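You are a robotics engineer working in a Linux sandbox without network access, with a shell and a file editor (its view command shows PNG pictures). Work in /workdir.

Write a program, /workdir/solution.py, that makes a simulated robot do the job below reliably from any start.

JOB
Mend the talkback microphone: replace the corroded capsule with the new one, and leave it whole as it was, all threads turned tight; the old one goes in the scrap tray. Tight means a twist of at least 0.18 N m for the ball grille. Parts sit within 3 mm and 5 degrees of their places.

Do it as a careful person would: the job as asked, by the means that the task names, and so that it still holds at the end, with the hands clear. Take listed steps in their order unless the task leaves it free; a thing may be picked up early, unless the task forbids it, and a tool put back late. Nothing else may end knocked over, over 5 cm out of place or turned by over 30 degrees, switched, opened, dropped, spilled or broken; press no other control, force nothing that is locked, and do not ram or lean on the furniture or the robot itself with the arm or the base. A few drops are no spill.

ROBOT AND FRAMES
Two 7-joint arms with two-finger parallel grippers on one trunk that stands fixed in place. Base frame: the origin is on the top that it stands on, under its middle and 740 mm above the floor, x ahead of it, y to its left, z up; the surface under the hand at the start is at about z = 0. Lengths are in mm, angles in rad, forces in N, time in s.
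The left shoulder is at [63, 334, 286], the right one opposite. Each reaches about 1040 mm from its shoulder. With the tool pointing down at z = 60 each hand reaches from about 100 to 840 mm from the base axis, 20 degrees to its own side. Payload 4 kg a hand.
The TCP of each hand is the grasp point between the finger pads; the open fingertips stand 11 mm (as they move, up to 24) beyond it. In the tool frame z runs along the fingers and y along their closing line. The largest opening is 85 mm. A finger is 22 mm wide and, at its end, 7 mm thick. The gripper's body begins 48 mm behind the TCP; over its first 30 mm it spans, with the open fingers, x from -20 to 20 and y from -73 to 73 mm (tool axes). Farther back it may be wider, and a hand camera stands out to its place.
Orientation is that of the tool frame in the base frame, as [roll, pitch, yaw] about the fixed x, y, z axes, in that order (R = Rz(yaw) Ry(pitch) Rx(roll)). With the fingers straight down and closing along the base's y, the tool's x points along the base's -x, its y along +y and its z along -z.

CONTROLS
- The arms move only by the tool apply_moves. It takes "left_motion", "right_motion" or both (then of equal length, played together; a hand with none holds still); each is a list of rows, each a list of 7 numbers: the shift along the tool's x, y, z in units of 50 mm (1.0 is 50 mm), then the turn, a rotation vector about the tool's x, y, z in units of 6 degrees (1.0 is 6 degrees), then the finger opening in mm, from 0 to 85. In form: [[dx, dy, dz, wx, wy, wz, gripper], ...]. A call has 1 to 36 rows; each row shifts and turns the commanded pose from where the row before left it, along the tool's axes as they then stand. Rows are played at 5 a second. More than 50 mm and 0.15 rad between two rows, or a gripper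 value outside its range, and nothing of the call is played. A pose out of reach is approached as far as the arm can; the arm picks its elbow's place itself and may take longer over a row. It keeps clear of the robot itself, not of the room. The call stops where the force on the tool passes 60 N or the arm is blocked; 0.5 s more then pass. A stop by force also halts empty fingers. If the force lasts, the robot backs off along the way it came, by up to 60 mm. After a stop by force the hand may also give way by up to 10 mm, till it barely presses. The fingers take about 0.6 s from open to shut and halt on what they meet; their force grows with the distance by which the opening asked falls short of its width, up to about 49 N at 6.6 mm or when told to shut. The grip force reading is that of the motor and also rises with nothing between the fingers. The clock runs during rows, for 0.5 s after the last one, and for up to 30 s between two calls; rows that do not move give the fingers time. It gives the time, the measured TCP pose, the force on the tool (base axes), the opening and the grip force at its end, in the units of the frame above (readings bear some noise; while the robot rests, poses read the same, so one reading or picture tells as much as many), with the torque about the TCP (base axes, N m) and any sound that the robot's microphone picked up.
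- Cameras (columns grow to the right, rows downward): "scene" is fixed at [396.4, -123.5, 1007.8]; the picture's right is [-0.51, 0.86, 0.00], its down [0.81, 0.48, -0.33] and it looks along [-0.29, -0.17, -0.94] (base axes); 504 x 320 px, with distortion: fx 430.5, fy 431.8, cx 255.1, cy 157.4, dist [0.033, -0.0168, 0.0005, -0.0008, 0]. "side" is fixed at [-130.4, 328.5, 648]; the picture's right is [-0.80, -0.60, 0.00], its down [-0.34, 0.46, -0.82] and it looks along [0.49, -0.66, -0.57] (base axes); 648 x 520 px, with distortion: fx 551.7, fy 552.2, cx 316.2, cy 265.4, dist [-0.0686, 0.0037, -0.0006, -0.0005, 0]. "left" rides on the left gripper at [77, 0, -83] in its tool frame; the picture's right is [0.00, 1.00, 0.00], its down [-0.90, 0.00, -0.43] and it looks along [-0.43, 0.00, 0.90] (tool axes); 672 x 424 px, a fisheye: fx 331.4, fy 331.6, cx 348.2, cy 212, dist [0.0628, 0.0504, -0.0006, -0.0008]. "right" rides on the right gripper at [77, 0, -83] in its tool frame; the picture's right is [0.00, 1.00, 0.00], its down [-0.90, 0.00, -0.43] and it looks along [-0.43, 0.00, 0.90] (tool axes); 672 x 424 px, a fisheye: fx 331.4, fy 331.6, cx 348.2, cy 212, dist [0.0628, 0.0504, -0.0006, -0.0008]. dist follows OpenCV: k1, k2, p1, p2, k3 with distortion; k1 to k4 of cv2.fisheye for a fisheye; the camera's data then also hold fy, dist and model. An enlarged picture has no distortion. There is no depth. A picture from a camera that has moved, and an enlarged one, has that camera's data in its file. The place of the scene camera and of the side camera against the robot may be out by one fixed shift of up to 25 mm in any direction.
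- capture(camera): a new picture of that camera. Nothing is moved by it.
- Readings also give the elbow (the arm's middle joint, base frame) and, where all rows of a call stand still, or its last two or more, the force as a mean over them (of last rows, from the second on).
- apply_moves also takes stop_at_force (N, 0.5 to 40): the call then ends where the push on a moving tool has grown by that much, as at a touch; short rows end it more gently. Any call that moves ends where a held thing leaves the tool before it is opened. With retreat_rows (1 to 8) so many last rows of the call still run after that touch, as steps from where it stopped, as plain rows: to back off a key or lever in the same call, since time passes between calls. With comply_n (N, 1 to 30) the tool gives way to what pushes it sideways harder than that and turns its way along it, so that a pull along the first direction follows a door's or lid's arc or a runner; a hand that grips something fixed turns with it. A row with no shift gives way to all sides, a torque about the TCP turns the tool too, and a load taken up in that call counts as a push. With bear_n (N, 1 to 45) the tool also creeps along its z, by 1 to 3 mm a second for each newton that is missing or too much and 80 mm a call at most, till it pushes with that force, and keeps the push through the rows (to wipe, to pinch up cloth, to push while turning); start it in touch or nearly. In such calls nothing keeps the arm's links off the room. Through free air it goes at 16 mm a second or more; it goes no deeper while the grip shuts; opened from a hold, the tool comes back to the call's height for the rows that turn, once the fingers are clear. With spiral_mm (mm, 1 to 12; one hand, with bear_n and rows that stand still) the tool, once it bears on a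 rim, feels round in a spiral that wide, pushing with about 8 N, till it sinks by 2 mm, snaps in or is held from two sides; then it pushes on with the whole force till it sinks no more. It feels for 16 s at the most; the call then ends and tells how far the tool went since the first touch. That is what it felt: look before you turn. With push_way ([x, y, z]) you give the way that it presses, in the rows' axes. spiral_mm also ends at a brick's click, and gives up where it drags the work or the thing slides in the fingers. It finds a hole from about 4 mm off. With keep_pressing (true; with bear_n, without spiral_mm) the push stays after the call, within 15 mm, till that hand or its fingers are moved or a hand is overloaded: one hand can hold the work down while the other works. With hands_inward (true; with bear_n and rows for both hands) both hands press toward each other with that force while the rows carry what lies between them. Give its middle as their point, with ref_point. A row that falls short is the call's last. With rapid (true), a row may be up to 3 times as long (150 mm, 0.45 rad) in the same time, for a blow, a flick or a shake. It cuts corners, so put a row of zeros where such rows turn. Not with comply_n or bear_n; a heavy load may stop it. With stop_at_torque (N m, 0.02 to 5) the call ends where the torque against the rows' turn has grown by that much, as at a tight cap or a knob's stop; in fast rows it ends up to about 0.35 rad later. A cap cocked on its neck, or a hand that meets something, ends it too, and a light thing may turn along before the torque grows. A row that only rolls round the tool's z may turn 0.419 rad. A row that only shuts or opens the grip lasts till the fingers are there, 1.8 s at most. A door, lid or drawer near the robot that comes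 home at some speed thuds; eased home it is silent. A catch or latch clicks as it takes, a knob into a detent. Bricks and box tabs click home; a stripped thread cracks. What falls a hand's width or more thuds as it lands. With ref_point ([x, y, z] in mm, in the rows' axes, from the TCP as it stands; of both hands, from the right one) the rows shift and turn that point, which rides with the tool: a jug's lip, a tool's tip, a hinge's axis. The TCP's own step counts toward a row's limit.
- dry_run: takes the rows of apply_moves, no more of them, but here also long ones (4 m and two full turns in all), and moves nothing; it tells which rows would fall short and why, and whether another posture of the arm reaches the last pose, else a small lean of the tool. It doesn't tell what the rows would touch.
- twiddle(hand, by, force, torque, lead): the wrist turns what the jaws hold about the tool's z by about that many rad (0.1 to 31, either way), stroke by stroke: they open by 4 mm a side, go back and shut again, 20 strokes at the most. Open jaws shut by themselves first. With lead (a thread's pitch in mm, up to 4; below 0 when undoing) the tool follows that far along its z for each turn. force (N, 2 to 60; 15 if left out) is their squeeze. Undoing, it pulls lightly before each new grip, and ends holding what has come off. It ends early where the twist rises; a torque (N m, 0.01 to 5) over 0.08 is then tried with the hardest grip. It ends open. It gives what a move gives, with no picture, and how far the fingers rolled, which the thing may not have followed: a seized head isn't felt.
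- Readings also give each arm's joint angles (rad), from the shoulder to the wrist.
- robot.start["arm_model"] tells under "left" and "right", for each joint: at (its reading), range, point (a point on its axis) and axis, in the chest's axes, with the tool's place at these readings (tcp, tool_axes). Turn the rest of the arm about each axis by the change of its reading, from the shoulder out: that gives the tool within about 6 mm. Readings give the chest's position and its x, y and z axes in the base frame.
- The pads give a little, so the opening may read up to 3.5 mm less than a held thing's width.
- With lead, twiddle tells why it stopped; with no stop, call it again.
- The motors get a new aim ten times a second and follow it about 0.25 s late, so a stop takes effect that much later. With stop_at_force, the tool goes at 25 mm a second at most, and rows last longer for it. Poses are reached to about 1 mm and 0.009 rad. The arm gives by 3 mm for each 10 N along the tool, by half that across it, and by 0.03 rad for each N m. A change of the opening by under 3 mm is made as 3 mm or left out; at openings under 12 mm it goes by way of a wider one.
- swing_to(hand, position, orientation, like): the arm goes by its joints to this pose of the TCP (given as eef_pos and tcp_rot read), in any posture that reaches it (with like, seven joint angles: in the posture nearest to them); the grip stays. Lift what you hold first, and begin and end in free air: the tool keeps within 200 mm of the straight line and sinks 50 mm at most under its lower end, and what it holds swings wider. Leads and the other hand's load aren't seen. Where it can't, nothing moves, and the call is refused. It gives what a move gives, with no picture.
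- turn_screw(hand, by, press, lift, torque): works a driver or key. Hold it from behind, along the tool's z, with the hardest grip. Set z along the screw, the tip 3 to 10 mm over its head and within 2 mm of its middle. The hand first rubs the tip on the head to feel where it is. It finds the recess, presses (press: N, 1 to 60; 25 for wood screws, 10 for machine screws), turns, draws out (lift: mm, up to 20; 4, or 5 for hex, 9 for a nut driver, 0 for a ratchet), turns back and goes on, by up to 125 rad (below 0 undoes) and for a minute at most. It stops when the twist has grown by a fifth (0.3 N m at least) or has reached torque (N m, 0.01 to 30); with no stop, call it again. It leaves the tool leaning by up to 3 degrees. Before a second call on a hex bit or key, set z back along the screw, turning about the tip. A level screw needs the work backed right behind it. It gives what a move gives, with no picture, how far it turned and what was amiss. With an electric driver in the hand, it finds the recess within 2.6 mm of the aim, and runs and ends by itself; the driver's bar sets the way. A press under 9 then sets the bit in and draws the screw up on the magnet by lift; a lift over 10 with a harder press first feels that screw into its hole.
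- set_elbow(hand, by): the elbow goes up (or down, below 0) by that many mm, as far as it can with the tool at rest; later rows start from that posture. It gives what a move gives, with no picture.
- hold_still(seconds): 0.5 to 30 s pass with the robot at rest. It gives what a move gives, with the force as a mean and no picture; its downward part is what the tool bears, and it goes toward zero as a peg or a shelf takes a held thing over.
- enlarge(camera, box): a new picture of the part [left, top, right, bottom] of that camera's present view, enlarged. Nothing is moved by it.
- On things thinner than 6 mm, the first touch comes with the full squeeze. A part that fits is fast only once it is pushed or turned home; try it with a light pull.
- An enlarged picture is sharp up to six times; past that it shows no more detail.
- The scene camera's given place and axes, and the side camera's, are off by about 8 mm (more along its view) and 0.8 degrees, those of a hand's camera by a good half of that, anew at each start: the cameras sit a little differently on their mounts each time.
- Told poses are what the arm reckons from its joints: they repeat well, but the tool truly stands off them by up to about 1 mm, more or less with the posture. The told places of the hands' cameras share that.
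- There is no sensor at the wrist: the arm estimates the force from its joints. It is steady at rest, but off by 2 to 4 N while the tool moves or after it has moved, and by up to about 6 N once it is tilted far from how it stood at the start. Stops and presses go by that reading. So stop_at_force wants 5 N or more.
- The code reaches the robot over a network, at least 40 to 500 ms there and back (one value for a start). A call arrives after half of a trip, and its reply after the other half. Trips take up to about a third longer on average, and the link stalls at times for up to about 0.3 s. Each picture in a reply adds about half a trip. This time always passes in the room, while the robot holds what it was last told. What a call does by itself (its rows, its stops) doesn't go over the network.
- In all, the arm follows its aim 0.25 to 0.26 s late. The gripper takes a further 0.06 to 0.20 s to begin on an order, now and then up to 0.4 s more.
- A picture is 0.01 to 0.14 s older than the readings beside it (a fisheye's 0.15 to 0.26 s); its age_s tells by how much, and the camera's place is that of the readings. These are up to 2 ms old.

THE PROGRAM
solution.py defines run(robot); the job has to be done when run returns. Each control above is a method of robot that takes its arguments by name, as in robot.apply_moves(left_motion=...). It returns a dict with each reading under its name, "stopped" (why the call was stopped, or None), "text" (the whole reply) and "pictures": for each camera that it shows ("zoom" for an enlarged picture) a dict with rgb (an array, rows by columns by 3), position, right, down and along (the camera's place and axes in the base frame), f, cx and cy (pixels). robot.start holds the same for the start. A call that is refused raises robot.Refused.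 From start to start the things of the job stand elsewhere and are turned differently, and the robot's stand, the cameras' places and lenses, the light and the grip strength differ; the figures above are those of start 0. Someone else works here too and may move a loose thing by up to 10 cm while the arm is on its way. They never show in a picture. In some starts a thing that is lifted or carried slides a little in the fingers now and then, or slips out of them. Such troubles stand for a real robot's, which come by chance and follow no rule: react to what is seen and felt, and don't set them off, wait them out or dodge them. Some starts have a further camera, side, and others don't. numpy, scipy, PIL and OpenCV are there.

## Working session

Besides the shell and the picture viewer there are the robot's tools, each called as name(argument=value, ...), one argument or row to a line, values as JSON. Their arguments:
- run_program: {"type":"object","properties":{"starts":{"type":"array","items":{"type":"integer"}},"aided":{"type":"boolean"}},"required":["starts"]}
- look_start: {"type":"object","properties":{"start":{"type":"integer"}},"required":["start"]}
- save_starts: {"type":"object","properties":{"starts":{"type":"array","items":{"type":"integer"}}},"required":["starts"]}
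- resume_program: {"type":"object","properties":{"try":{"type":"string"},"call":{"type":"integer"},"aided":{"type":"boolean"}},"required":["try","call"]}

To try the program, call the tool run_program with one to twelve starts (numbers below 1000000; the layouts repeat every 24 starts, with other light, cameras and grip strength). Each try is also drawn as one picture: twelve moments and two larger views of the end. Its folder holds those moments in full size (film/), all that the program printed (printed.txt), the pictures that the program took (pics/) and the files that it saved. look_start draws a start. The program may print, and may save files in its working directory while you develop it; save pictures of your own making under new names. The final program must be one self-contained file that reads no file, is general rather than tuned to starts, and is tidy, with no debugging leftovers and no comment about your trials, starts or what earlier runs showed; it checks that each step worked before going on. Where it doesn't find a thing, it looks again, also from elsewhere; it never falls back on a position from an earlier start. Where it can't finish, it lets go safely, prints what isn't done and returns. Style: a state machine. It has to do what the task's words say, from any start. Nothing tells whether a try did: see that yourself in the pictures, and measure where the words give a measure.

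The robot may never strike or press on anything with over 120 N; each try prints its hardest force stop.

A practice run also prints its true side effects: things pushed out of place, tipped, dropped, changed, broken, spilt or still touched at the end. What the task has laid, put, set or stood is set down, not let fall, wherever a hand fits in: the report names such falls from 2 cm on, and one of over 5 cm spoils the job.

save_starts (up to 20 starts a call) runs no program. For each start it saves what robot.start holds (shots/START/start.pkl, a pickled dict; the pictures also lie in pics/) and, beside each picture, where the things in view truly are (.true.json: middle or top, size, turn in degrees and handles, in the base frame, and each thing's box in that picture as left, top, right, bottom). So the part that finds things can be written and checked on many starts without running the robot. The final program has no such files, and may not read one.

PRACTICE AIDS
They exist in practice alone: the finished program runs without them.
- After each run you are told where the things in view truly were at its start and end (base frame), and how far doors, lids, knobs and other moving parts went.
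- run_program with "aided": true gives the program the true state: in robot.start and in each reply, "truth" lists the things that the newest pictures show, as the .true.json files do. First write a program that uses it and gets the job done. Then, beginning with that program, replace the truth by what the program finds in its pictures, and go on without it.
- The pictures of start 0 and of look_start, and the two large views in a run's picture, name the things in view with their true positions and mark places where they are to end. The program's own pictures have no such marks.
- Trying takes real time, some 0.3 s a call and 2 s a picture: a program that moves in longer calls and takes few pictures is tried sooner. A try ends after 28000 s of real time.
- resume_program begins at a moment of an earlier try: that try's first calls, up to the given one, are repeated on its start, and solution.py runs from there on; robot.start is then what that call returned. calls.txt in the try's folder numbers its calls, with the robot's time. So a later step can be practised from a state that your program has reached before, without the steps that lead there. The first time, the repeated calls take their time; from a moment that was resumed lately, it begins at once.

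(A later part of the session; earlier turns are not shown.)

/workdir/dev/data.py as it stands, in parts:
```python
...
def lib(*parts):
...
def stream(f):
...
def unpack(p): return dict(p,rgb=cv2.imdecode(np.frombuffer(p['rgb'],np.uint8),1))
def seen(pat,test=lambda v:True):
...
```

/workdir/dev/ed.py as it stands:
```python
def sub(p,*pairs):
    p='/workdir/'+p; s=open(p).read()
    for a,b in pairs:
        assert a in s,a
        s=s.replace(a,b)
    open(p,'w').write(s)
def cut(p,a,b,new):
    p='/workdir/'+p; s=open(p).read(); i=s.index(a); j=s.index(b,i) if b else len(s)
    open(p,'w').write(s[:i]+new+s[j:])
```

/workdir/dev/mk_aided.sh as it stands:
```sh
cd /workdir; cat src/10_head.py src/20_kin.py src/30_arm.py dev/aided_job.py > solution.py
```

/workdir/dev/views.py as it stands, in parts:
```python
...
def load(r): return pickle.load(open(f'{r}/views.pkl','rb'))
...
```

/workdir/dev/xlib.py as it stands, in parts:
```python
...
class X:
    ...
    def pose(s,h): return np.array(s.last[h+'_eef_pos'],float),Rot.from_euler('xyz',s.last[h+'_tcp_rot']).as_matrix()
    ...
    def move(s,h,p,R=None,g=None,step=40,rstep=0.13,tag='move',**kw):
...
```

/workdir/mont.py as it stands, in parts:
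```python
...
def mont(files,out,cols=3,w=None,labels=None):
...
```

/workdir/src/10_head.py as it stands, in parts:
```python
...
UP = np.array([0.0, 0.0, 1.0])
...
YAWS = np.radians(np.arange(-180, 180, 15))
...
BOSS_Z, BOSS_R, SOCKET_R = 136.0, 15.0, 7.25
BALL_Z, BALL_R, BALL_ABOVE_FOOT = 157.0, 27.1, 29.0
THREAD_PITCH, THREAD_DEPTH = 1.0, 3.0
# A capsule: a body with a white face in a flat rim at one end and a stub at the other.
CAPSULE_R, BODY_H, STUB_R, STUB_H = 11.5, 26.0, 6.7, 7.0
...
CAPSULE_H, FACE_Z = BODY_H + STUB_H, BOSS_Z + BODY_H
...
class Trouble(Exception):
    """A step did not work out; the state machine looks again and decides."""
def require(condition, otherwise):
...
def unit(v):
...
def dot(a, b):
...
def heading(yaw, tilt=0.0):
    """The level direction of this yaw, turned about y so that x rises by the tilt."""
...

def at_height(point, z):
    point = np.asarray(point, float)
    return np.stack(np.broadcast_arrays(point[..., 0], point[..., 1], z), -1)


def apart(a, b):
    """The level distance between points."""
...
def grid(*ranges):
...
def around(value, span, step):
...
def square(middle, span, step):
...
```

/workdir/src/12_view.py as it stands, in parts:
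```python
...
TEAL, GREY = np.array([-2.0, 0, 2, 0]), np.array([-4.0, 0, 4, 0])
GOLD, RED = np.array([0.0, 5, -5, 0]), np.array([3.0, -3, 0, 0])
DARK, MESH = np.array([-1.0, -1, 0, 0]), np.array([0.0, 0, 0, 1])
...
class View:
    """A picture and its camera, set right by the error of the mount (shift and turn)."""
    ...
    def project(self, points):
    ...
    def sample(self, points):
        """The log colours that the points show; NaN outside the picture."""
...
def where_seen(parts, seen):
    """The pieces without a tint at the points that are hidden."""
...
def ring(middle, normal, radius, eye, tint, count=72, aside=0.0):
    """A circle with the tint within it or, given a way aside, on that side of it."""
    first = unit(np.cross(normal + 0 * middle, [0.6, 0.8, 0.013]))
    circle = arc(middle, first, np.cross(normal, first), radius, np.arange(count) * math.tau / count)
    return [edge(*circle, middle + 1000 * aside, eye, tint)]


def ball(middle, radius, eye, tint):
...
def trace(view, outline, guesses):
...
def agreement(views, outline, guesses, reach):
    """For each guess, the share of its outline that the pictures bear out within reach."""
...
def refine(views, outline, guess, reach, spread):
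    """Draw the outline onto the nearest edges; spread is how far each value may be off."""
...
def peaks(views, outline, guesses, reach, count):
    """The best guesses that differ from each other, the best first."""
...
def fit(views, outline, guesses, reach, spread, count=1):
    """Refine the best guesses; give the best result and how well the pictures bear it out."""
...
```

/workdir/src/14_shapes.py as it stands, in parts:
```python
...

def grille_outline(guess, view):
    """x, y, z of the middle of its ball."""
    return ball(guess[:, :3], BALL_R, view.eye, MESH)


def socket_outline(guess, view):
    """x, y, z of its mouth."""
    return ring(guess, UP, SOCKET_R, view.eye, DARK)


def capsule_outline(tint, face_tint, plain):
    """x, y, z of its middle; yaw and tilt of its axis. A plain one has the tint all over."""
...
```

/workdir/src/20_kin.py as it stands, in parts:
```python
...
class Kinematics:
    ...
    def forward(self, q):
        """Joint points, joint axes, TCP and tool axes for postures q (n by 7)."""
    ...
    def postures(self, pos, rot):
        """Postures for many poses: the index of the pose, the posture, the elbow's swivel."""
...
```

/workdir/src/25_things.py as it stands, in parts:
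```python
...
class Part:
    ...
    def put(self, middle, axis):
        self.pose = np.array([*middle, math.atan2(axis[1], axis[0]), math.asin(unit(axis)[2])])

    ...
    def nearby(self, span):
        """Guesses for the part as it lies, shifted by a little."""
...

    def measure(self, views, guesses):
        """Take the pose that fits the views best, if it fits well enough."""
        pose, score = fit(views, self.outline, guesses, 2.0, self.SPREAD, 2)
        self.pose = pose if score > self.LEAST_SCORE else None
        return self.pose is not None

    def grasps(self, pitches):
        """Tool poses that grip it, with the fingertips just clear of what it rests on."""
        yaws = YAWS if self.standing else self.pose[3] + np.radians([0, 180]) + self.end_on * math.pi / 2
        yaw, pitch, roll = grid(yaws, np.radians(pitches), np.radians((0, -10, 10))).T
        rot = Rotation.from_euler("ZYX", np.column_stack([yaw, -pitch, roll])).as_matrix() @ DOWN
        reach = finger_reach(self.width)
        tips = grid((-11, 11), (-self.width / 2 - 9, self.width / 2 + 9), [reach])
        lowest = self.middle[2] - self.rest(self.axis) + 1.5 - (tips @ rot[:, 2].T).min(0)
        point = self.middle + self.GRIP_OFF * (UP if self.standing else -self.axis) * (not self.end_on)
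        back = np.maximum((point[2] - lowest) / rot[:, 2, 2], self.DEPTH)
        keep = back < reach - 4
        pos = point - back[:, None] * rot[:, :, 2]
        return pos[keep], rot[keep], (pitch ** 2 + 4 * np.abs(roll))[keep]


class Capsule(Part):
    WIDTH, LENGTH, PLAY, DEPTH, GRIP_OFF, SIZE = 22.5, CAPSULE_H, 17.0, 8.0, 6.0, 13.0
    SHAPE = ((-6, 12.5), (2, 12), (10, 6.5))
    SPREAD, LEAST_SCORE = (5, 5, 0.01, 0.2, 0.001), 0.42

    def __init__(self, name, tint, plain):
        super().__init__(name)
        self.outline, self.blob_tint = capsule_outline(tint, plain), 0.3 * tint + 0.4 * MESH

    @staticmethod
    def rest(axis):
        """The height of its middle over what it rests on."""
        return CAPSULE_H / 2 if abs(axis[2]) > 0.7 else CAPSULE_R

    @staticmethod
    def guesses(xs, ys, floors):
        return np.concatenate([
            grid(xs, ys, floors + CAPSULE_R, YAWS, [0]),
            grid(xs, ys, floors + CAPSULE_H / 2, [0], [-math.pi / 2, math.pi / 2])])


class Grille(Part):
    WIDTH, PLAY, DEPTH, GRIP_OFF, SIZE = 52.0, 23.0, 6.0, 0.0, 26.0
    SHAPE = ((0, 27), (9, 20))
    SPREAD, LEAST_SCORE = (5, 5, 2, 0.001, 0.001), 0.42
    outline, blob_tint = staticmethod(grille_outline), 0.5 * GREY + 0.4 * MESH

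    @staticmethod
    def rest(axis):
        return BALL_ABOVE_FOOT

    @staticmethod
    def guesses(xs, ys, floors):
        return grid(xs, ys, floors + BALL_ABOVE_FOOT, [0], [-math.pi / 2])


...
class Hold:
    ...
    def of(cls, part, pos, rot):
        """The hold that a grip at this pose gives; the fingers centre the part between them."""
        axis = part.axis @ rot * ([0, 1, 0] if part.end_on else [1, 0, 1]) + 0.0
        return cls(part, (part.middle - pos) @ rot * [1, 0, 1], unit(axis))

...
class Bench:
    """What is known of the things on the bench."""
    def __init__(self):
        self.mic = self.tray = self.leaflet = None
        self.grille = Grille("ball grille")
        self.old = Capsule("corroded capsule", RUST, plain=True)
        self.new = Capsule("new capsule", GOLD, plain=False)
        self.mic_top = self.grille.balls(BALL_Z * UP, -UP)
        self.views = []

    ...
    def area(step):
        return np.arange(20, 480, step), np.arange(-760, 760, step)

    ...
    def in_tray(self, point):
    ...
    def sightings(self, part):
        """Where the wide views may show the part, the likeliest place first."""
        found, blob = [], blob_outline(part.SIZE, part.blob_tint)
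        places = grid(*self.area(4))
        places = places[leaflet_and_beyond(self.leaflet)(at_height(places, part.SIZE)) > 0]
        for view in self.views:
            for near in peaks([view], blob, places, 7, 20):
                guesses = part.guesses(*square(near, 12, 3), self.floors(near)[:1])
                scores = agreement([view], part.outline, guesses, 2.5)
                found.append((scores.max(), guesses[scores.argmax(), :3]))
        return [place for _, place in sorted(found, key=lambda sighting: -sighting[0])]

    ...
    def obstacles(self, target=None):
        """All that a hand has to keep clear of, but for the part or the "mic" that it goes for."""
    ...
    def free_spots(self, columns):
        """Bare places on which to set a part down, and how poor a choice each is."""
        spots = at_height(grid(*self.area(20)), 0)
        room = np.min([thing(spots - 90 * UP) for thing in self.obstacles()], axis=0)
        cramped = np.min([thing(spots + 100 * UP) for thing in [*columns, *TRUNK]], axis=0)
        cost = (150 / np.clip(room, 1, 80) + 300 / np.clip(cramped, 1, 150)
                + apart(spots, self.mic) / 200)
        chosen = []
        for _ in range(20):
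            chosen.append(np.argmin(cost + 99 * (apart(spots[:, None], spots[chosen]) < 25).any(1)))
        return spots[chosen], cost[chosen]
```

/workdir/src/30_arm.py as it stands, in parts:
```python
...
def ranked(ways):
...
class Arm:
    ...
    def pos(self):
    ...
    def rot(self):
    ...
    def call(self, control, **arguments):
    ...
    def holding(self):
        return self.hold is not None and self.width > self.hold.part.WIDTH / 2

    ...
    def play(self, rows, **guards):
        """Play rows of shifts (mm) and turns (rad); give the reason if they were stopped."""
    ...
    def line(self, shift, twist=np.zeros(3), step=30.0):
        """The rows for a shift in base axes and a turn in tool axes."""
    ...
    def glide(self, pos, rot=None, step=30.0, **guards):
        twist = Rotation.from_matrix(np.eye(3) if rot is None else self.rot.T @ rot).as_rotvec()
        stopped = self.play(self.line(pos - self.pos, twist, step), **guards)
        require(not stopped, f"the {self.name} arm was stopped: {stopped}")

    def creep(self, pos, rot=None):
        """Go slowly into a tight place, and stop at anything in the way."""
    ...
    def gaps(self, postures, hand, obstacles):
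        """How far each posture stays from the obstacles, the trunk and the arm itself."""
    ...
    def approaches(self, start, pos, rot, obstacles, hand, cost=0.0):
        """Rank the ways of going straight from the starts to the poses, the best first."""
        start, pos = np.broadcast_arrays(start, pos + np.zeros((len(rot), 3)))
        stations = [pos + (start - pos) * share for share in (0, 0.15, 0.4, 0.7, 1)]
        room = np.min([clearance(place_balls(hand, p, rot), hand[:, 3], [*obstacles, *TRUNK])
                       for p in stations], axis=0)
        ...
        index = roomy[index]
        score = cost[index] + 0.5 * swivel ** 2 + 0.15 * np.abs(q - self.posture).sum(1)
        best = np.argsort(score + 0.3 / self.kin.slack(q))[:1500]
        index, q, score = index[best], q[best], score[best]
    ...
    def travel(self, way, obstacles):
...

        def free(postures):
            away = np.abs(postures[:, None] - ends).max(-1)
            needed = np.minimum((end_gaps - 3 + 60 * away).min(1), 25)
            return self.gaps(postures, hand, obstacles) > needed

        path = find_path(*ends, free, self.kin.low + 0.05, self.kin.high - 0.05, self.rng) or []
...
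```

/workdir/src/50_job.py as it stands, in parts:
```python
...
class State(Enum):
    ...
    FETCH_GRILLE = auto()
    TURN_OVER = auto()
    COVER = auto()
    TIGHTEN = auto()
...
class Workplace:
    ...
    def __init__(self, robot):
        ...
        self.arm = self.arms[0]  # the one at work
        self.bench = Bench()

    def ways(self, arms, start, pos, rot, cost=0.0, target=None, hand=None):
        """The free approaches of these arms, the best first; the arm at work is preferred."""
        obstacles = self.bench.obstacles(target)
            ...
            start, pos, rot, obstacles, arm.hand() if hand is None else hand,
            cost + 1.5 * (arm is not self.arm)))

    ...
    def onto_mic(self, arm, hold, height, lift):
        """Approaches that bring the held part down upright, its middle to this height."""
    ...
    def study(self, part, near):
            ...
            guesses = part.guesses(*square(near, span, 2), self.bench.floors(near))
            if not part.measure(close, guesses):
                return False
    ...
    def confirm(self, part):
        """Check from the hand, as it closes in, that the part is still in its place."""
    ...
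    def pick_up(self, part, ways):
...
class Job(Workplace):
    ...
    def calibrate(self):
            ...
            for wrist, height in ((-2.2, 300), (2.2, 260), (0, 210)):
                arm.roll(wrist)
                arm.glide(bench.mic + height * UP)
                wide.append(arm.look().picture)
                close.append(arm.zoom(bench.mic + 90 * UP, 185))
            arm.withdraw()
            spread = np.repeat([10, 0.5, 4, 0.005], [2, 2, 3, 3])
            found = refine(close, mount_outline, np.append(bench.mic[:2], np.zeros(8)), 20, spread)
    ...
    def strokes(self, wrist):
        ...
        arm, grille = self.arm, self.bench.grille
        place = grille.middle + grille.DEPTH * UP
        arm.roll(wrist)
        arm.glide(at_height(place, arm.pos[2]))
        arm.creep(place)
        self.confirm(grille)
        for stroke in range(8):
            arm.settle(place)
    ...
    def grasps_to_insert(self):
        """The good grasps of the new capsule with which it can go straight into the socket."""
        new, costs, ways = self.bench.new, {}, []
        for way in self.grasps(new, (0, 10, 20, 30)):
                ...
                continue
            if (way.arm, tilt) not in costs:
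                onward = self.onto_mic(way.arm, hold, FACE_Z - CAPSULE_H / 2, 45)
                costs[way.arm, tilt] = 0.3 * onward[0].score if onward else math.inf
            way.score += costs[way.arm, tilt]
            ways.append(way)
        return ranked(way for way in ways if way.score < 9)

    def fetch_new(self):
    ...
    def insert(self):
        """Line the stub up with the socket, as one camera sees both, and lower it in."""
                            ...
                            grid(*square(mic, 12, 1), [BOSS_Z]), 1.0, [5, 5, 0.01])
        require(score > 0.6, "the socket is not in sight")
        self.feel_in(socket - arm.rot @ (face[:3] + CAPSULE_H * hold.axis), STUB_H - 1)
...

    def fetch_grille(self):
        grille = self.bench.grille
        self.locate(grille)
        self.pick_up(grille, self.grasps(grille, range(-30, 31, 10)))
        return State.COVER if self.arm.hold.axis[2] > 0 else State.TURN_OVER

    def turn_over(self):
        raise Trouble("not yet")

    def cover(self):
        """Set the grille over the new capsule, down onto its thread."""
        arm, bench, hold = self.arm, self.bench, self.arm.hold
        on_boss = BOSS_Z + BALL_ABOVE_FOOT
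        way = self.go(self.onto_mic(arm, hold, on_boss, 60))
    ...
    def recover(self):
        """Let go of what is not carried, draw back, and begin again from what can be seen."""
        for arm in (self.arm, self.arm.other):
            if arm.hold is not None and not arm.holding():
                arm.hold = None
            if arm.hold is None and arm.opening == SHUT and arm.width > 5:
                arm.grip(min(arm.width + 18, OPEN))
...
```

View /workdir/v/a.png

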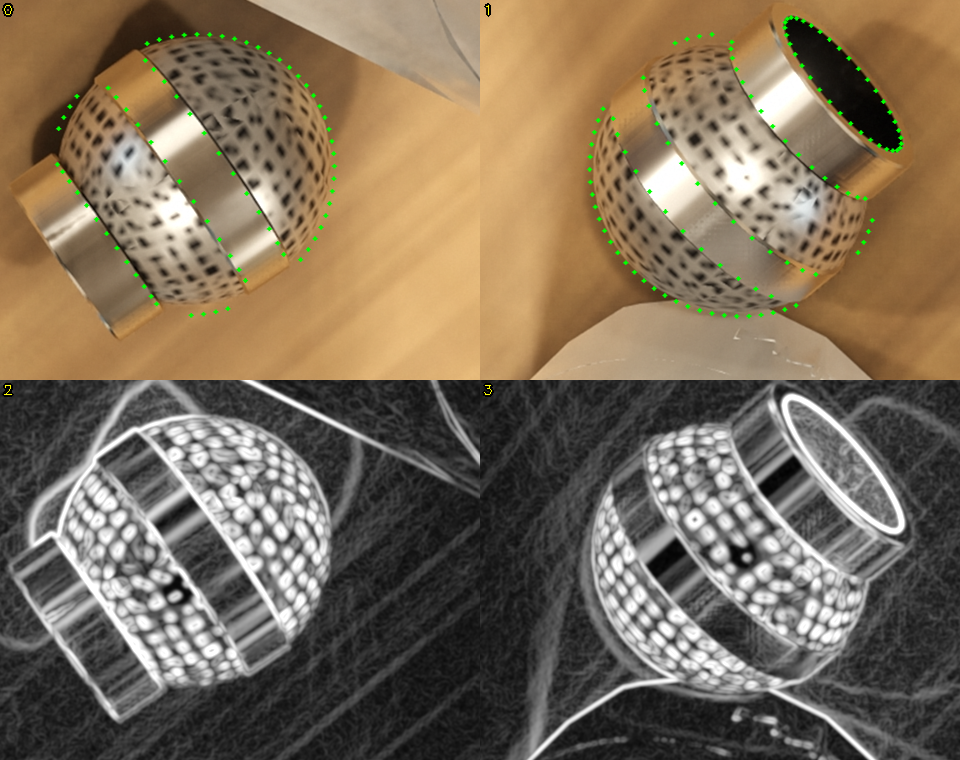

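```bash
cd /workdir && cat > dev/t_gr.py <<'E'
import sys,pickle,os; sys.path.insert(0,'/workdir/dev')
from data import *
S=lib(10,12,14,20,25); from S import *
def dataset():
    if os.path.exists('/tmp/gr.pkl'): return pickle.load(open('/tmp/gr.pkl','rb'))
    D=[]
    for f in sorted(glob.glob('/workdir/runs/020*/seen.pkl')+glob.glob('/workdir/runs/018_start5/seen.pkl')):
        V=[v for v in stream(f) if v['kind']=='enlarge']; run=f.split('start')[1][:2]; n_abs=0
        for i,v in enumerate(V):
            t=v['truth'].get('ball grille'); 
            if not t: continue
            c=np.array(t['centre'],float)+[0,0,1]
            if v['by']=='inspect' and i>=3 and all(w['by']=='inspect' for w in V[i-3:i]) and (i+1==len(V) or V[i+1]['by']!='inspect' or V[i+1]['n']>v['n']+6):
                if c[2]<100:
                    n_abs+=1
                    if n_abs>3: continue
                D.append(dict(run=run,kind='top' if c[2]>100 else 'absent',views=[V[i-2],v],c=c,mic=np.array(v['truth']['talkback microphone']['centre'],float)))
            elif v['by']=='confirm' and v['state'] in('UNSCREW','TIGHTEN','FETCH_GRILLE'): D.append(dict(run=run,kind='confirm',views=[v],c=c))
            elif v['by']=='study' and v['state']=='FETCH_GRILLE' and V[i-1]['by']=='study': D.append(dict(run=run,kind='study',views=[V[i-1],v],c=c))
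    pickle.dump(D,open('/tmp/gr.pkl','wb')); return D
def views(d): return [View(unpack(v['pic']),v['mount']) for v in d['views']]
E
cat > /tmp/a.py <<'E'
import sys; sys.path.insert(0,'dev')
from t_gr import *
def outline(g,view):
    m,ax,eye=g[:,:3],heading(g[:,3],g[:,4]),view.eye
    R,BR,B1,B2,NR,NZ,FZ,MR=(g[:,i,None] for i in range(5,13))
    def facing(P): return dot(unit(P-m[:,None]),unit(eye-P))>0.3
    def clear(P): 
        z=dot(P-m[:,None],ax[:,None]); return (abs(z)>7)&(z<15)
    parts=where_seen(ball(m,R,eye,MESH),clear)
    for z,r,side in ((B1,BR,-1),(B2,BR,1),(NZ,NR,-1)):
        parts+=where_seen(ring(m+z*ax,ax,r[:,None],eye,MESH,36,side*ax),facing)
    parts+=where_seen(ring(m+FZ*ax,ax,MR[:,None],eye,DARK,36),lambda P:dot(unit(eye-P),ax[:,None])>.15)
    return parts
def draw2(view,outline,p):
    im=np.ascontiguousarray(view.picture['rgb'][...,::-1]); P,N,T=(a[0] for a in trace(view,outline,p[None])); u,w=view.project(P[T.any(-1)])
    for a,b in zip(u,w): cv2.circle(im,(int(a*16),int(b*16)),40,(0,255,0),-1,cv2.LINE_AA,4)
    return im
D=dataset(); from collections import Counter; print(Counter(d['kind'] for d in D))
R={};ims=[]
for d in D:
    if d['kind']=='absent': continue
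    V=views(d); g=np.array([*d['c'],0,-math.pi/2,26.8,26.5,-4,3.1,19.3,18.8,29,15.6])
    p=refine(V,outline,g,3,[3,3,.01 if len(V)==1 else 2,1e-3,1e-3,2,.01,2,2,.01,2,.01,.01]); s=agreement(V,outline,p[None],1.)[0]
    R.setdefault(d['kind'],[]).append([*(p[:3]-d['c']),p[5],p[7],s])
    if len(R[d['kind']])in(1,6): ims.append(draw2(V[0],outline,p))
for k in R: print(k,np.mean(R[k],0),np.std(R[k],0),np.min(R[k],0)[-1])
mont(ims,'v/a.png',3,w=400)
E
python /tmp/a.py
```

```text
Counter({'absent': 39, 'confirm': 29, 'top': 23, 'study': 5})
top [ 0.01  0.25 -1.08 27.27 -6.2   0.73] [0.49 0.54 0.48 0.21 0.62 0.07] 0.609108312924703
confirm [-0.26  0.41  0.   26.84 -4.31   nan] [0.51 0.68 0.   0.27 0.63  nan] nan
study [-0.09  0.32 -0.43 27.33 -5.22  0.87] [0.36 0.8  0.34 0.11 0.65 0.03] 0.8213845192469083S:201: RuntimeWarning: invalid value encountered in divide
```

View /workdir/v/a.png

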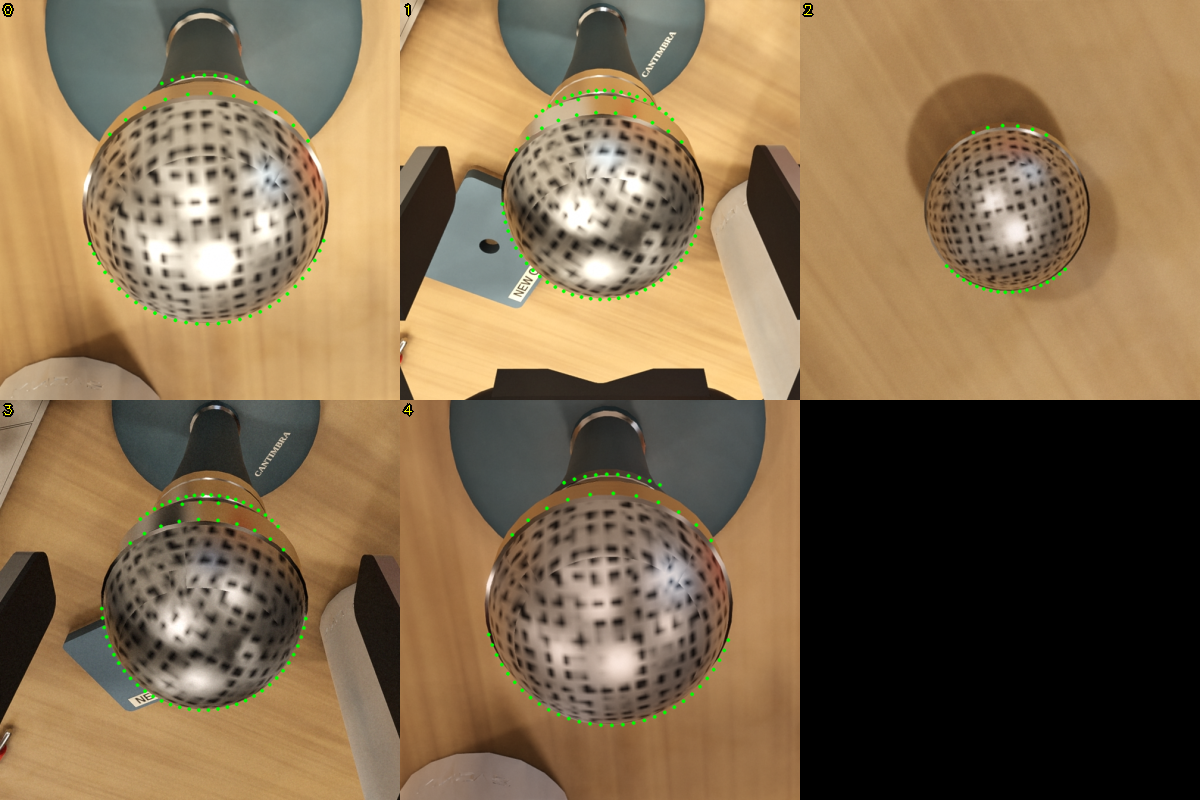

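```bash
cd /workdir && sed -i 's/middle + 1000 \* aside/middle + aside/' src/12_view.py && cat > /tmp/a.py <<'E'
import sys; sys.path.insert(0,'dev')
from t_gr import *
def outline(g,view):
    m,ax,eye=g[:,:3],heading(g[:,3],g[:,4]),view.eye
    R,BR,B1,B2,NR,NZ,FZ,MR=(g[:,i,None] for i in range(5,13))
    def facing(least): return lambda P: dot(unit(P-m[:,None]),unit(eye-P))>least
    def meshed(P): 
        z=dot(P-m[:,None],ax[:,None]); return (abs(z)>4.5)&(z<17)
    parts=where_seen(ball(m,R,eye,MESH),meshed)
    parts+=where_seen(ring(m+B1*ax,ax,BR[:,None],eye,MESH,48,-R*ax),facing(0))
    parts+=where_seen(ring(m+B2*ax,ax,BR[:,None],eye,MESH,48,R*ax),lambda P:facing(0)(P)&(dot(unit(eye-P),ax[:,None])>-.5))
    parts+=where_seen(ring(m+NZ*ax,ax,NR[:,None],eye,MESH,36,-9*R*ax),lambda P:facing(.3)(P)&(dot(unit(eye-P),unit(P-(m+NZ*ax)[:,None]))>.15))
    parts+=where_seen(ring(m+FZ*ax,ax,MR[:,None],eye,DARK,48),lambda P:dot(unit(eye-P),ax[:,None])>.15)
    return parts
D=dataset()
R={}
for d in D:
    if d['kind']=='absent': continue
    V=views(d); g=np.array([*d['c'],0,-math.pi/2,27,26.5,-4,3.1,19.3,18.8,29,15.6])
    p=refine(V,outline,g,3,[3,3,.01 if len(V)==1 else 2,1e-3,1e-3,2,2,2,2,.01,2,.01,.01]); s=agreement(V,outline,p[None],1.)[0]
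    R.setdefault(d['kind'],[]).append([*(p[:3]-d['c']),p[5],p[6],p[7],s])
for k in R: print(k,np.mean(R[k],0),np.std(R[k],0),np.min(R[k],0)[-1])
V=[S.View(v['pic'],v['mount']) for v in seen('019_start5',lambda v:v['kind']=='enlarge')]
for yaw in np.radians([-7,173]):
    g=np.array([131,372,26.5,yaw,0,27,26.5,-4,4,19,19,29,15.])
    G=grid(*square(g,4,1),*g[2:,None]); p=peaks(V,outline,G,2,1)[0]
    p=refine(V,outline,p,3,[5,5,1,.2,.2,2,1,2,2,2,2,.01,2]); s=agreement(V,outline,p[None],1.)[0]; print(p,s)
E
python /tmp/a.py
```

```text
top [-0.04  0.26 -0.58 27.05 26.56 -5.59  0.74] [0.48 0.55 0.41 0.12 0.16 1.92 0.1 ] 0.47497908785366094
confirm [-0.29  0.38  0.   26.87 26.72 -4.97  0.79] [0.53 0.75 0.   0.32 0.23 1.09 0.11] 0.6343482732772827
study [-0.12  0.33  0.57 27.03 26.65 -5.27  0.89] [0.4  0.78 1.99 0.56 0.03 1.54 0.04] 0.8144122236476141
[129.12 373.25  25.76  -0.12  -0.01  27.15  26.18  -5.15   3.12  19.4   18.85  29.    15.62] 0.8287865343093562
[128.13 373.09  25.41   3.03   0.    26.4   26.51  -4.29   3.99  19.22  21.45  29.    15.  ] 0.6609779029227822
```

```bash
cd /workdir && cat > /tmp/a.py <<'E'
import sys,json; sys.path.insert(0,'dev')
from data import *
S=lib(10,12,14,20,25); from S import *
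# top-down mosaic from wide hand views of one run
V=[View(v['pic'],v['mount']) for v in seen('020_start48',lambda v:v['kind']=='capture')]
xs,ys=np.arange(700,-500,-2.5),np.arange(1000,-1200,-2.5)
P=at_height(grid(xs,ys),0).reshape(len(xs),len(ys),3)
st=np.array([np.exp(v.sample(P)[...,:3])-12 for v in V[::2]])
import warnings; warnings.simplefilter('ignore')
im=np.uint8(np.nan_to_num(np.nanmedian(st,0))[...,::-1]).copy()
for x in range(-400,700,200): r=int((700-x)/2.5); cv2.line(im,(0,r),(20,r),(0,255,0)); cv2.putText(im,str(x),(22,r),0,.4,(0,255,0))
for y in range(-1000,1000,200): c=int((1000-y)/2.5); cv2.line(im,(c,0),(c,20),(0,255,0)); cv2.putText(im,str(y),(c,30),0,.4,(0,255,0))
cv2.imwrite('v/a.png',im)
E
python /tmp/a.py
```

```text
(no output)
```

View /workdir/v/a.png

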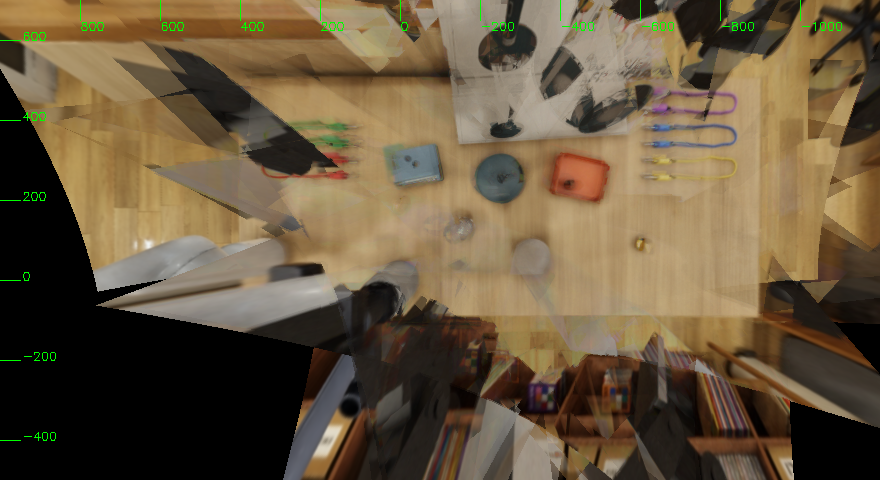

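```bash
cd /workdir && cat > /tmp/e.py <<'E'
import sys; sys.path.insert(0,'dev')
from ed import *
sub('src/10_head.py',
('''BALL_Z, BALL_R, BALL_ABOVE_FOOT = 157.0, 27.1, 29.0
THREAD_PITCH, THREAD_DEPTH = 1.0, 3.0
''','''BALL_Z, THREAD_PITCH, THREAD_DEPTH = 156.5, 1.0, 3.0
# The grille: a ball of mesh with a smooth band and a collar. Depths count from the ball's middle.
BALL_R, BAND_R, COLLAR_R, MOUTH_R = 27.0, 26.6, 19.4, 15.6
BAND_TOP, BAND_FOOT, COLLAR_TOP, COLLAR_FOOT = -5.1, 3.1, 18.9, 28.6
'''))
cut('src/14_shapes.py','def grille_outline','def socket_outline','''def ball_outline(guess, view):
    """x, y, z of the middle of the grille's ball, whichever way up that is."""
    return ball(guess[:, :3], BALL_R, view.eye, MESH)


def grille_outline(guess, view):
    """x, y, z of the middle of its ball; yaw and tilt of its axis."""
    middle, axis, eye = guess[:, :3], heading(guess[:, 3], guess[:, 4]), view.eye

    def circle(depth, radius, tint, side):
        return ring(middle + depth * axis, axis, radius, eye, tint, 48, side * BALL_R * axis)

    def facing(points, depth=0.0):
        return dot(unit(eye - points), unit(points - (middle + depth * axis)[:, None]))

    def from_below(points):
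        return dot(unit(eye - points), axis[:, None])

    def meshed(points):
        depth = dot(points - middle[:, None], axis[:, None])
        return (depth < BAND_TOP) | (depth > BAND_FOOT) & (depth < COLLAR_TOP)

    return (where_seen(ball_outline(guess, view), meshed)
            + where_seen(circle(BAND_TOP, BAND_R, MESH, -1), lambda p: facing(p) > 0)
            + where_seen(circle(BAND_FOOT, BAND_R, MESH, 1),
                         lambda p: (facing(p) > 0) & (from_below(p) > -0.5))
            + where_seen(circle(COLLAR_TOP, COLLAR_R, MESH, -9),
                         lambda p: (facing(p) > 0.3) & (facing(p, COLLAR_TOP) > 0.15))
            + where_seen(circle(COLLAR_FOOT, MOUTH_R, DARK, 0), lambda p: from_below(p) > 0.15))


''')
sub('src/10_head.py',('''def at_height(point, z):''','''def bearing(axis):
    """The yaw and tilt that give this heading."""
    x, y, z = np.moveaxis(unit(axis), -1, 0)
    return np.stack([np.arctan2(y, np.hypot(x, z)), np.arctan2(z, x)], -1)


def at_height(point, z):'''))
sub('src/25_things.py',
('''        self.pose = np.array([*middle, math.atan2(axis[1], axis[0]), math.asin(unit(axis)[2])])''',
'''        self.pose = np.append(middle, bearing(axis))'''),
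('''    def measure(self, views, guesses):''','''    def discover(self, views, guesses):
        """Measure it without knowing which way it lies."""
        return self.measure(views, guesses)

    def measure(self, views, guesses):'''),
('''        yaws = YAWS if self.standing else self.pose[3] + np.radians([0, 180]) + self.end_on * math.pi / 2
        yaw, pitch, roll = grid(yaws, np.radians(pitches), np.radians((0, -10, 10))).T
''','''        yaws = math.atan2(*self.axis[1::-1]) + YAWS + self.end_on * math.pi / 2
        yaws = yaws if self.standing or self.ROUND else yaws[::12]
        yaw, pitch, roll = grid(yaws, np.radians(pitches), np.radians((0, -10, 10))).T
'''),
('''    SPREAD, LEAST_SCORE = (5, 5, 0.01, 0.2, 0.001), 0.42

    def __init__(self, name, tint, plain):
        super().__init__(name)
        self.outline, self.blob_tint = capsule_outline(tint, plain), 0.3 * tint + 0.4 * MESH
''','''    SPREAD, ROUND = (5, 5, 0.01, 0.2, 0.001), False

    def __init__(self, name, tint, face_tint, plain):
        super().__init__(name)
        self.outline = self.sketch = capsule_outline(tint, face_tint, plain)
        self.blob_tint = 0.3 * tint + 0.4 * MESH
'''),
('score > self.LEAST_SCORE','score > 0.42'),
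('''    SPREAD, LEAST_SCORE = (5, 5, 2, 0.001, 0.001), 0.42
    outline, blob_tint = staticmethod(grille_outline), 0.5 * GREY + 0.4 * MESH

    @staticmethod
    def rest(axis):
        return BALL_ABOVE_FOOT

    @staticmethod
    def guesses(xs, ys, floors):
        return grid(xs, ys, floors + BALL_ABOVE_FOOT, [0], [-math.pi / 2])
''','''    SPREAD, ROUND = (5, 5, 2, 0.001, 0.001), True
    outline, sketch = staticmethod(grille_outline), staticmethod(ball_outline)
    blob_tint = 0.5 * GREY + 0.4 * MESH

    @staticmethod
    def rest(axis):
        return COLLAR_FOOT if axis[2] < -0.7 else BAND_R

    @staticmethod
    def guesses(xs, ys, floors):
        return grid(xs, ys, floors + COLLAR_FOOT, [0], [-math.pi / 2])

    def discover(self, views, guesses):
        """Find the ball first, and then which way up it is."""
        ball_pose, _ = fit(views, ball_outline, guesses, 3.0, self.SPREAD, 2)
        places = grid(*square(ball_pose, 4, 2), ball_pose[2:3])
        yaw, rise = grid(YAWS, np.radians(np.arange(-30, 90, 10))).T
        axes = np.vstack([-UP, heading(yaw) * np.cos(rise)[:, None] + np.outer(np.sin(rise), UP)])
        return self.measure(views, np.hstack([np.repeat(places, len(axes), 0),
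                                              np.tile(bearing(axes), (len(places), 1))]))
'''),
('''        axis = part.axis @ rot * ([0, 1, 0] if part.end_on else [1, 0, 1]) + 0.0
''','''        axis = part.axis @ rot * ([0, 1, 0] if part.end_on else [1, 0, 1]) + [0, 0, 1e-9]
'''),
('''RUST, plain=True)''','''RUST, -2 * RED, plain=True)'''),('''GOLD, plain=False)''','''GOLD, -GOLD, plain=False)'''),
('''        return np.arange(20, 480, step), np.arange(-760, 760, step)''','''        return np.arange(-100, 520, step), np.arange(-900, 900, step)'''),
('''agreement([view], part.outline, guesses, 2.5)''','''agreement([view], part.sketch, guesses, 2.5)'''),
('''        room = np.min([thing(spots - 90 * UP) for thing in self.obstacles()], axis=0)
''','''        spots = spots[(spots[:, 0] > 80) & (apart(spots, self.mic) < 420) & ~self.in_tray(spots)]
        room = np.min([thing(spots + z * UP) for thing in self.obstacles() for z in (-90, 12)], 0)
'''))
sub('src/30_arm.py',
('self.width > self.hold.part.WIDTH / 2','self.width > 0.8 * self.hold.part.WIDTH'),
('''        twist = Rotation.from_matrix(np.eye(3) if rot is None else self.rot.T @ rot).as_rotvec()
        stopped = self.play(self.line(pos - self.pos, twist, step), **guards)
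        require(not stopped, f"the {self.name} arm was stopped: {stopped}")
''','''        """Go straight to a pose; fingers that come off what they leaned on only pause the move."""
        for _ in range(2):
            twist = Rotation.from_matrix(np.eye(3) if rot is None else self.rot.T @ rot).as_rotvec()
            stopped = self.play(self.line(pos - self.pos, twist, step), **guards)
            if "left the tool" not in str(stopped):
                break
        require(not stopped, f"the {self.name} arm was stopped: {stopped}")
'''),
('''        score = cost[index] + 0.5 * swivel ** 2 + 0.15 * np.abs(q - self.posture).sum(1)
''','''        effort = np.abs(q - self.posture).sum(1) * (0.4 if self.hold else 0.15)
        score = cost[index] + 0.5 * swivel ** 2 + effort
'''),
('''        def free(postures):
            away = np.abs(postures[:, None] - ends).max(-1)
            needed = np.minimum((end_gaps - 3 + 60 * away).min(1), 25)
            return self.gaps(postures, hand, obstacles) > needed
''','''        rearmost = min(60, self.pos[0], way.start[0]) - 20 if self.hold else -math.inf

        def free(postures):
            """Whether the arm has room, and keeps what it carries over the bench."""
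            away = np.abs(postures[:, None] - ends).max(-1)
            needed = np.minimum((end_gaps - 3 + 60 * away).min(1), 25)
            return ((self.gaps(postures, hand, obstacles) > needed)
                    & (self.kin.forward(postures)[2][:, 0] > rearmost))
'''))
sub('src/50_job.py',
('    TURN_OVER = auto()\n',''),
('''    def turn_over(self):
        raise Trouble("not yet")

''',''),
('if not part.measure(close, guesses):','if not part.discover(close, guesses):'),
('''        place = grille.middle + grille.DEPTH * UP
        arm.roll(wrist)
        arm.glide(at_height(place, arm.pos[2]))
        arm.creep(place)
        self.confirm(grille)
''','''        arm.roll(wrist)
        arm.glide(at_height(grille.middle, arm.pos[2]))
        arm.creep(grille.middle + grille.DEPTH * UP)
        self.confirm(grille)
        place = grille.middle + grille.DEPTH * UP
'''),
('''        self.pick_up(grille, self.grasps(grille, range(-30, 31, 10)))
        return State.COVER if self.arm.hold.axis[2] > 0 else State.TURN_OVER
''','''        if grille.axis[2] < -0.9:
            self.pick_up(grille, self.grasps(grille, range(-30, 31, 10)))
            return State.COVER
        ways = self.grasps(grille, (-60, -55, -50, -40, -20, 0, 20, 40))
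        for way in ways:
            _, across, along = grille.axis @ way.rot
            quarters = round(math.acos(np.clip(along, -1, 1)) / (math.pi / 2) + 0.03)
            way.score += 6 * quarters + 40 * min(abs(across), 0.4)
        self.pick_up(grille, ranked(ways))
        return State.PUT_ASIDE
'''),
('''    def fetch_grille(self):
''','''    def fetch_grille(self):
        """Pick the grille up; a fallen one so that setting it down turns it a quarter upright."""
'''),
('require(score > 0.6, "the socket is not in sight")','require(score > 0.35, "the socket is not in sight")'),
('BOSS_Z + BALL_ABOVE_FOOT','BOSS_Z + COLLAR_FOOT'),
('''        for arm in (self.arm, self.arm.other):
            if arm.hold is not None and not arm.holding():
                arm.hold = None
''','''        self.doubt = min(self.failures[self.failed] - 1, 3)
        for arm in (self.arm, self.arm.other):
            with suppress(Trouble):
                arm.call("hold_still", seconds=3)
            arm.hold = arm.hold if arm.holding() else None
'''),
('''        self.bench = Bench()

    def ways''','''        self.bench = Bench()
        self.doubt = 0  # how much chance is mixed into the choice of ways, after repeated failures

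    def ways'''),
('''            cost + 1.5 * (arm is not self.arm)))''','''            cost + 1.5 * (arm is not self.arm) + self.doubt * arm.rng.random(len(rot))))'''),
('''        new, costs, ways = self.bench.new, {}, []''','''        new, onward, ways = self.bench.new, {}, []'''),
('''            if (way.arm, tilt) not in costs:
                onward = self.onto_mic(way.arm, hold, FACE_Z - CAPSULE_H / 2, 45)
                costs[way.arm, tilt] = 0.3 * onward[0].score if onward else math.inf
            way.score += costs[way.arm, tilt]
            ways.append(way)
        return ranked(way for way in ways if way.score < 9)
''','''            if (way.arm, tilt) not in onward:
                ends = self.onto_mic(way.arm, hold, FACE_Z - CAPSULE_H / 2, 45)
                onward[way.arm, tilt] = np.reshape([[end.score, *end.posture] for end in ends], (-1, 8))
            ends = onward[way.arm, tilt]
            way.score += 0.25 * np.abs(ends - [0, *way.posture]).sum(1).min(initial=math.inf)
            ways.append(way)
        return ranked(way for way in ways if way.score < 11)
'''))
E
python /tmp/e.py; grep -n "BALL_ABOVE\|LEAST" src/*; cat dev/t_plan.py; cat > /tmp/a.py <<'E'
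import sys,time; sys.path.insert(0,'dev')
from t_gr import *
D=dataset(); R={}; g=Grille('g')
def spy(*a,_fit=S.fit):
    global last
    last=_fit(*a); return last
S.fit=spy
for d in D:
    V=views(d); t=time.time()
    if d['kind'] in('top','absent'): g.measure(V,g.guesses(*square(d['mic'],6,1.5),BOSS_Z+np.arange(-10,12,2)))
    elif d['kind']=='confirm': g.put(d['c']-[0,0,.5],-UP); g.measure(V,g.nearby(6))
    else: g.discover(V,g.guesses(*square(d['c'],8,2),np.array([0,14.])))
    R.setdefault(d['kind']+(str(int(d['c'][2])) if d['kind']=='top' else ''),[]).append([*(last[0][:3]-d['c']+[0,0,1]),heading(*last[0][3:])[2],last[1],time.time()-t])
    if d['kind']=='study':
        g.discover(V[:1],g.guesses(*square(d['c'],24,2),np.array([0,14.]))); R.setdefault('study1',[]).append([*(last[0][:3]-d['c']+[0,0,1]),heading(*last[0][3:])[2],last[1],0])
for k in R: print(k,len(R[k]),'min',np.min(R[k],0),'max',np.max(R[k],0))
V=[S.View(v['pic'],v['mount']) for v in seen('019_start5',lambda v:v['kind']=='enlarge')]
for W in (V,V[:1],V[1:]): print(g.discover(W,g.guesses(*square([135,365],24,2),np.array([0,14.]))),last,g.axis)
for v in seen('020*',lambda v:v['by']=='cover'):
    if 'truth' in v and v['pic']['f']<1500:
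        c=np.array(v['truth']['ball grille']['centre'])+[0,0,.6]
        p,s=fit([View(v['pic'],v['mount'])],grille_outline,grid(*square(c,3,1.5),around(c[2],10,1),[0],[-math.pi/2]),2.0,[1,1,5,1e-3,1e-3]); print('cover',v['run'],p[:3]-c,round(s,2))
E
python /tmp/a.py
```

```text
"""Planning checks with a bench filled from the truth."""
import sys,time,math; sys.path.insert(0,'/workdir/dev'); from data import *; from mock import load_truth, Mock
S=lib(10,12,14,20,25,30,50); Z=np.zeros(6); UP=S.UP
def make(s):
    m=Mock(s,S); job=S.Job(m); b=job.bench; T=m.T
    b.mic=S.at_height(T['talkback microphone']['centre'],0); L=T['microphone leaflet']; yaw=math.radians(L['yaw']+90)
    b.leaflet=np.r_[(S.at_height(L['centre'],0)-75*S.heading(yaw))[:2],yaw]; t=T['scrap tray']; b.tray=np.r_[t['centre'][:2],math.radians(t['yaw'])]
    t=T['capsule board']; low=[S.block(np.array(t['centre']),math.radians(t['yaw']),(114,94,14))]
    for t in m.P: low+=[S.block(np.array(t['centre']),math.radians(t['yaw']),(81,20,14)),S.block(np.array(t['centre'])+[0,np.sign(t['centre'][1]-b.mic[1])*110,0],0,(20,200,14))]
    low.append(lambda p:np.maximum(np.minimum(p[...,0]-20,p[...,1]-b.mic[1]+560),p[...,2]-14))
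    b.clutter=lambda known:(lambda p:np.min([o(p) for o in low],0))
    for a in job.arms:
        place=np.array([210,200*a.side,430.]); w=a.approaches(place,place,S.DOWN[None],[S.unexplored],a.hand())[0]; m.q[a.name]=w.posture
    job.arm.readings.update(m.reply()); return m,job
if __name__=='__main__':
  for s in map(int,sys.argv[1:]):
    m,job=make(s); b=job.bench; t=time.time(); c=np.array(m.T['new capsule']['centre']); out=[]
    arm=job.over_mic(job.arms,235,157); out.append(f'mic {b.mic[:2]} {arm.name[0]}')
    b.mic_top=b.mic_top[:0]
    for yaw in range(0,360,45):
        b.new.put(S.at_height(c,11.5),S.heading(math.radians(yaw))); w=job.grasps_to_insert(); g=job.any_grasps(b.new)
        out.append((f'{w[0].arm.name[0]}{w[0].score:.1f}' if w else '  - ')+'/'+(f'{g[0].score:.1f}'+'e'*b.new.end_on if g else ' - '))
    print(s,c[:2],*out,f'{time.time()-t:.0f}s',flush=True)
top157 17 min [-0.68 -0.9   0.19 -1.    0.47  0.16] max [ 0.96  1.05  1.24 -1.    0.79  0.19]
confirm 29 min [-1.32 -1.22 -0.03 -1.    0.68  0.03] max [ 0.77  1.76  2.29 -1.    1.    0.03]
absent 39 min [-104.51  -91.78  125.07   -1.      0.06    0.16] max [158.33 269.31 146.9   -1.     0.2    0.19]
study 5 min [-0.56 -1.04  1.47 -1.    0.71  1.06] max [ 0.54  1.12  2.08 -1.    0.82  1.11]
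study1 5 min [-0.63 -1.24  2.22 -1.    0.7   0.  ] max [ 0.5   1.14  2.93 -1.    0.81  0.  ]
top160 6 min [-1.05 -0.66 -0.02 -1.    0.45  0.17] max [ 0.55  1.16  1.15 -1.    0.7   0.18]
True (array([129.14, 372.84,  26.27,  -0.  ,   0.  ]), np.float64(0.5031092402007844)) [ 1. -0.  0.]Traceback (most recent call last):
  File "/tmp/a.py", line 18, in <module>
    for W in (V,V[:1],V[1:]): print(g.discover(W,g.guesses(*square([135,365],24,2),np.array([0,14.]))),last,g.axis)
                                                                                                            ^^^^^^
  File "S", line 598, in axis
TypeError: 'NoneType' object is not subscriptable
```

```bash
cd /workdir && cat > /tmp/e.py <<'E'
import sys; sys.path.insert(0,'dev')
from ed import *
sub('src/25_things.py',
('fit(views, self.outline, guesses, 2.0, self.SPREAD, 2)','fit(views, self.outline, guesses, self.REACH, self.SPREAD, 2)'),
('SPREAD, ROUND = (5, 5, 0.01, 0.2, 0.001), False','REACH, SPREAD, ROUND = 2.0, (5, 5, 0.01, 0.2, 0.001), False'),
('SPREAD, ROUND = (5, 5, 2, 0.001, 0.001), True','REACH, SPREAD, ROUND = 3.0, (5, 5, 2, 0.001, 0.001), True'),
('''        ball_pose, _ = fit(views, ball_outline, guesses, 3.0, self.SPREAD, 2)
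        places = grid(*square(ball_pose, 4, 2), ball_pose[2:3])
''','''        pose, _ = fit(views, ball_outline, guesses, self.REACH, self.SPREAD, 2)
        places = grid(*square(pose, 4, 2), [pose[2] - 1.5])
'''),
('''        return self.measure(views, np.hstack([np.repeat(places, len(axes), 0),
                                              np.tile(bearing(axes), (len(places), 1))]))
''','''        guesses = np.hstack([np.repeat(places, len(axes), 0), np.tile(bearing(axes), (len(places), 1))])
        pose, _ = fit(views, grille_outline, guesses, self.REACH, (5, 5, 2, 0.1, 0.1))
        if heading(*pose[3:])[2] < -0.9:
            pose[3:] = bearing(-UP)
        return self.measure(views, pose[None])
'''))
E
python /tmp/e.py; sed -i 's/,last,g.axis)/,last,heading(*last[0][3:]))/' /tmp/a.py; sed -i 's/\[-math.pi\/2\]),2.0,\[1,1/[-math.pi\/2]),3.0,[1,1/' /tmp/a.py; python /tmp/a.py
```

```text
top157 17 min [-0.69 -0.89  0.17 -1.    0.37  0.16] max [ 0.96  1.05  1.23 -1.    0.63  0.19]
confirm 29 min [-1.58 -1.23 -0.48 -1.    0.55  0.03] max [ 0.76  1.77  2.29 -1.    0.96  0.03]
absent 39 min [-103.33  -92.37  123.58   -1.      0.02    0.16] max [157.29 271.3  143.68  -1.     0.18   0.18]
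study 5 min [-0.56 -1.04  1.47 -1.    0.8   1.07] max [ 0.54  1.12  2.07 -1.    0.97  1.13]
study1 5 min [-0.62 -1.24  2.21 -1.    0.78  0.  ] max [ 0.5   1.15  3.15 -1.    0.99  0.  ]
top160 6 min [-1.05 -0.67 -0.01 -1.    0.4   0.16] max [ 0.55  1.14  1.15 -1.    0.54  0.18]
True (array([129.27, 373.25,  25.02,  -0.12,   0.  ]), np.float64(0.8005320251891107)) [ 0.99 -0.12  0.  ]
True (array([131.3 , 364.8 ,  42.77,  -0.  ,  -1.57]), np.float64(0.4777004567882683)) [-0. -0. -1.]
True (array([130.09, 373.2 ,  27.87,  -0.12,  -0.01]), np.float64(0.8296029426157474)) [ 0.99 -0.12 -0.01]
cover 020_start54 [ 1.3   3.89 -3.81] -0.05
cover 020_start54 [-1.08 -0.63 -1.85] 0.31
cover 020_start57 [ 0.29  0.4  -7.95] 0.0
cover 020_start57 [-0.54  0.37  0.15] 0.58
cover 020_start62 [-0.96  0.02 -1.63] 0.18
cover 020_start62 [-3.47 -0.33  5.48] 0.57
cover 020_start66 [-0.82 -1.62 -6.12] 0.17
cover 020_start66 [ 0.02 -0.31  0.43] 0.68
```

```bash
cd /workdir && cat > /tmp/b.py <<'E'
import sys,time; sys.path.insert(0,'dev')
from t_gr import *
D=dataset(); g=Grille('g')
def votes(view,outline,p,reach,busy=True):
    im=cv2.cvtColor(np.uint8(np.clip((view.colours[...,3]+4.6)*70,0,255)),cv2.COLOR_GRAY2BGR) if busy else np.ascontiguousarray(view.picture['rgb'][...,::-1])
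    P,N,T=trace(view,outline,p[None]); v=np.nan_to_num(np.clip(((view.sample(P-reach*N)-view.sample(P+reach*N))*T).sum(-1),-1,1))[0]; k=T[0].any(-1)
    for a,b,s in zip(*view.project(P[0][k]),v[k]): cv2.circle(im,(int(a),int(b)),4,(0,int(255*min(1,1+s-.3)*(s>-.7)),int(255*min(1,max(0,1.3-1.3*s)))),-1)
    return im
ims=[]
for d in [d for d in D if d['kind']=='top'][::8]:
    V=views(d); p,s=fit(V,grille_outline,g.guesses(*square(d['mic'],6,1.5),BOSS_Z+np.arange(-10,12,2)),3,g.SPREAD); ims.append(votes(V[0],grille_outline,p,1.5))
for v in list(seen('020*',lambda v:v['by']=='cover'))[1:6:2]:
    c=np.array(v['truth']['ball grille']['centre'])+[0,0,.6]; V=View(v['pic'],v['mount'])
    p,s=fit([V],grille_outline,grid(*square(c,3,1.5),around(c[2],10,1),[0],[-math.pi/2]),3.0,[1,1,5,1e-3,1e-3]); ims.append(votes(V,grille_outline,p,1.5))
mont(ims,'v/a.png',3,w=420)
E
python /tmp/b.py
```

```text
(no output)
```

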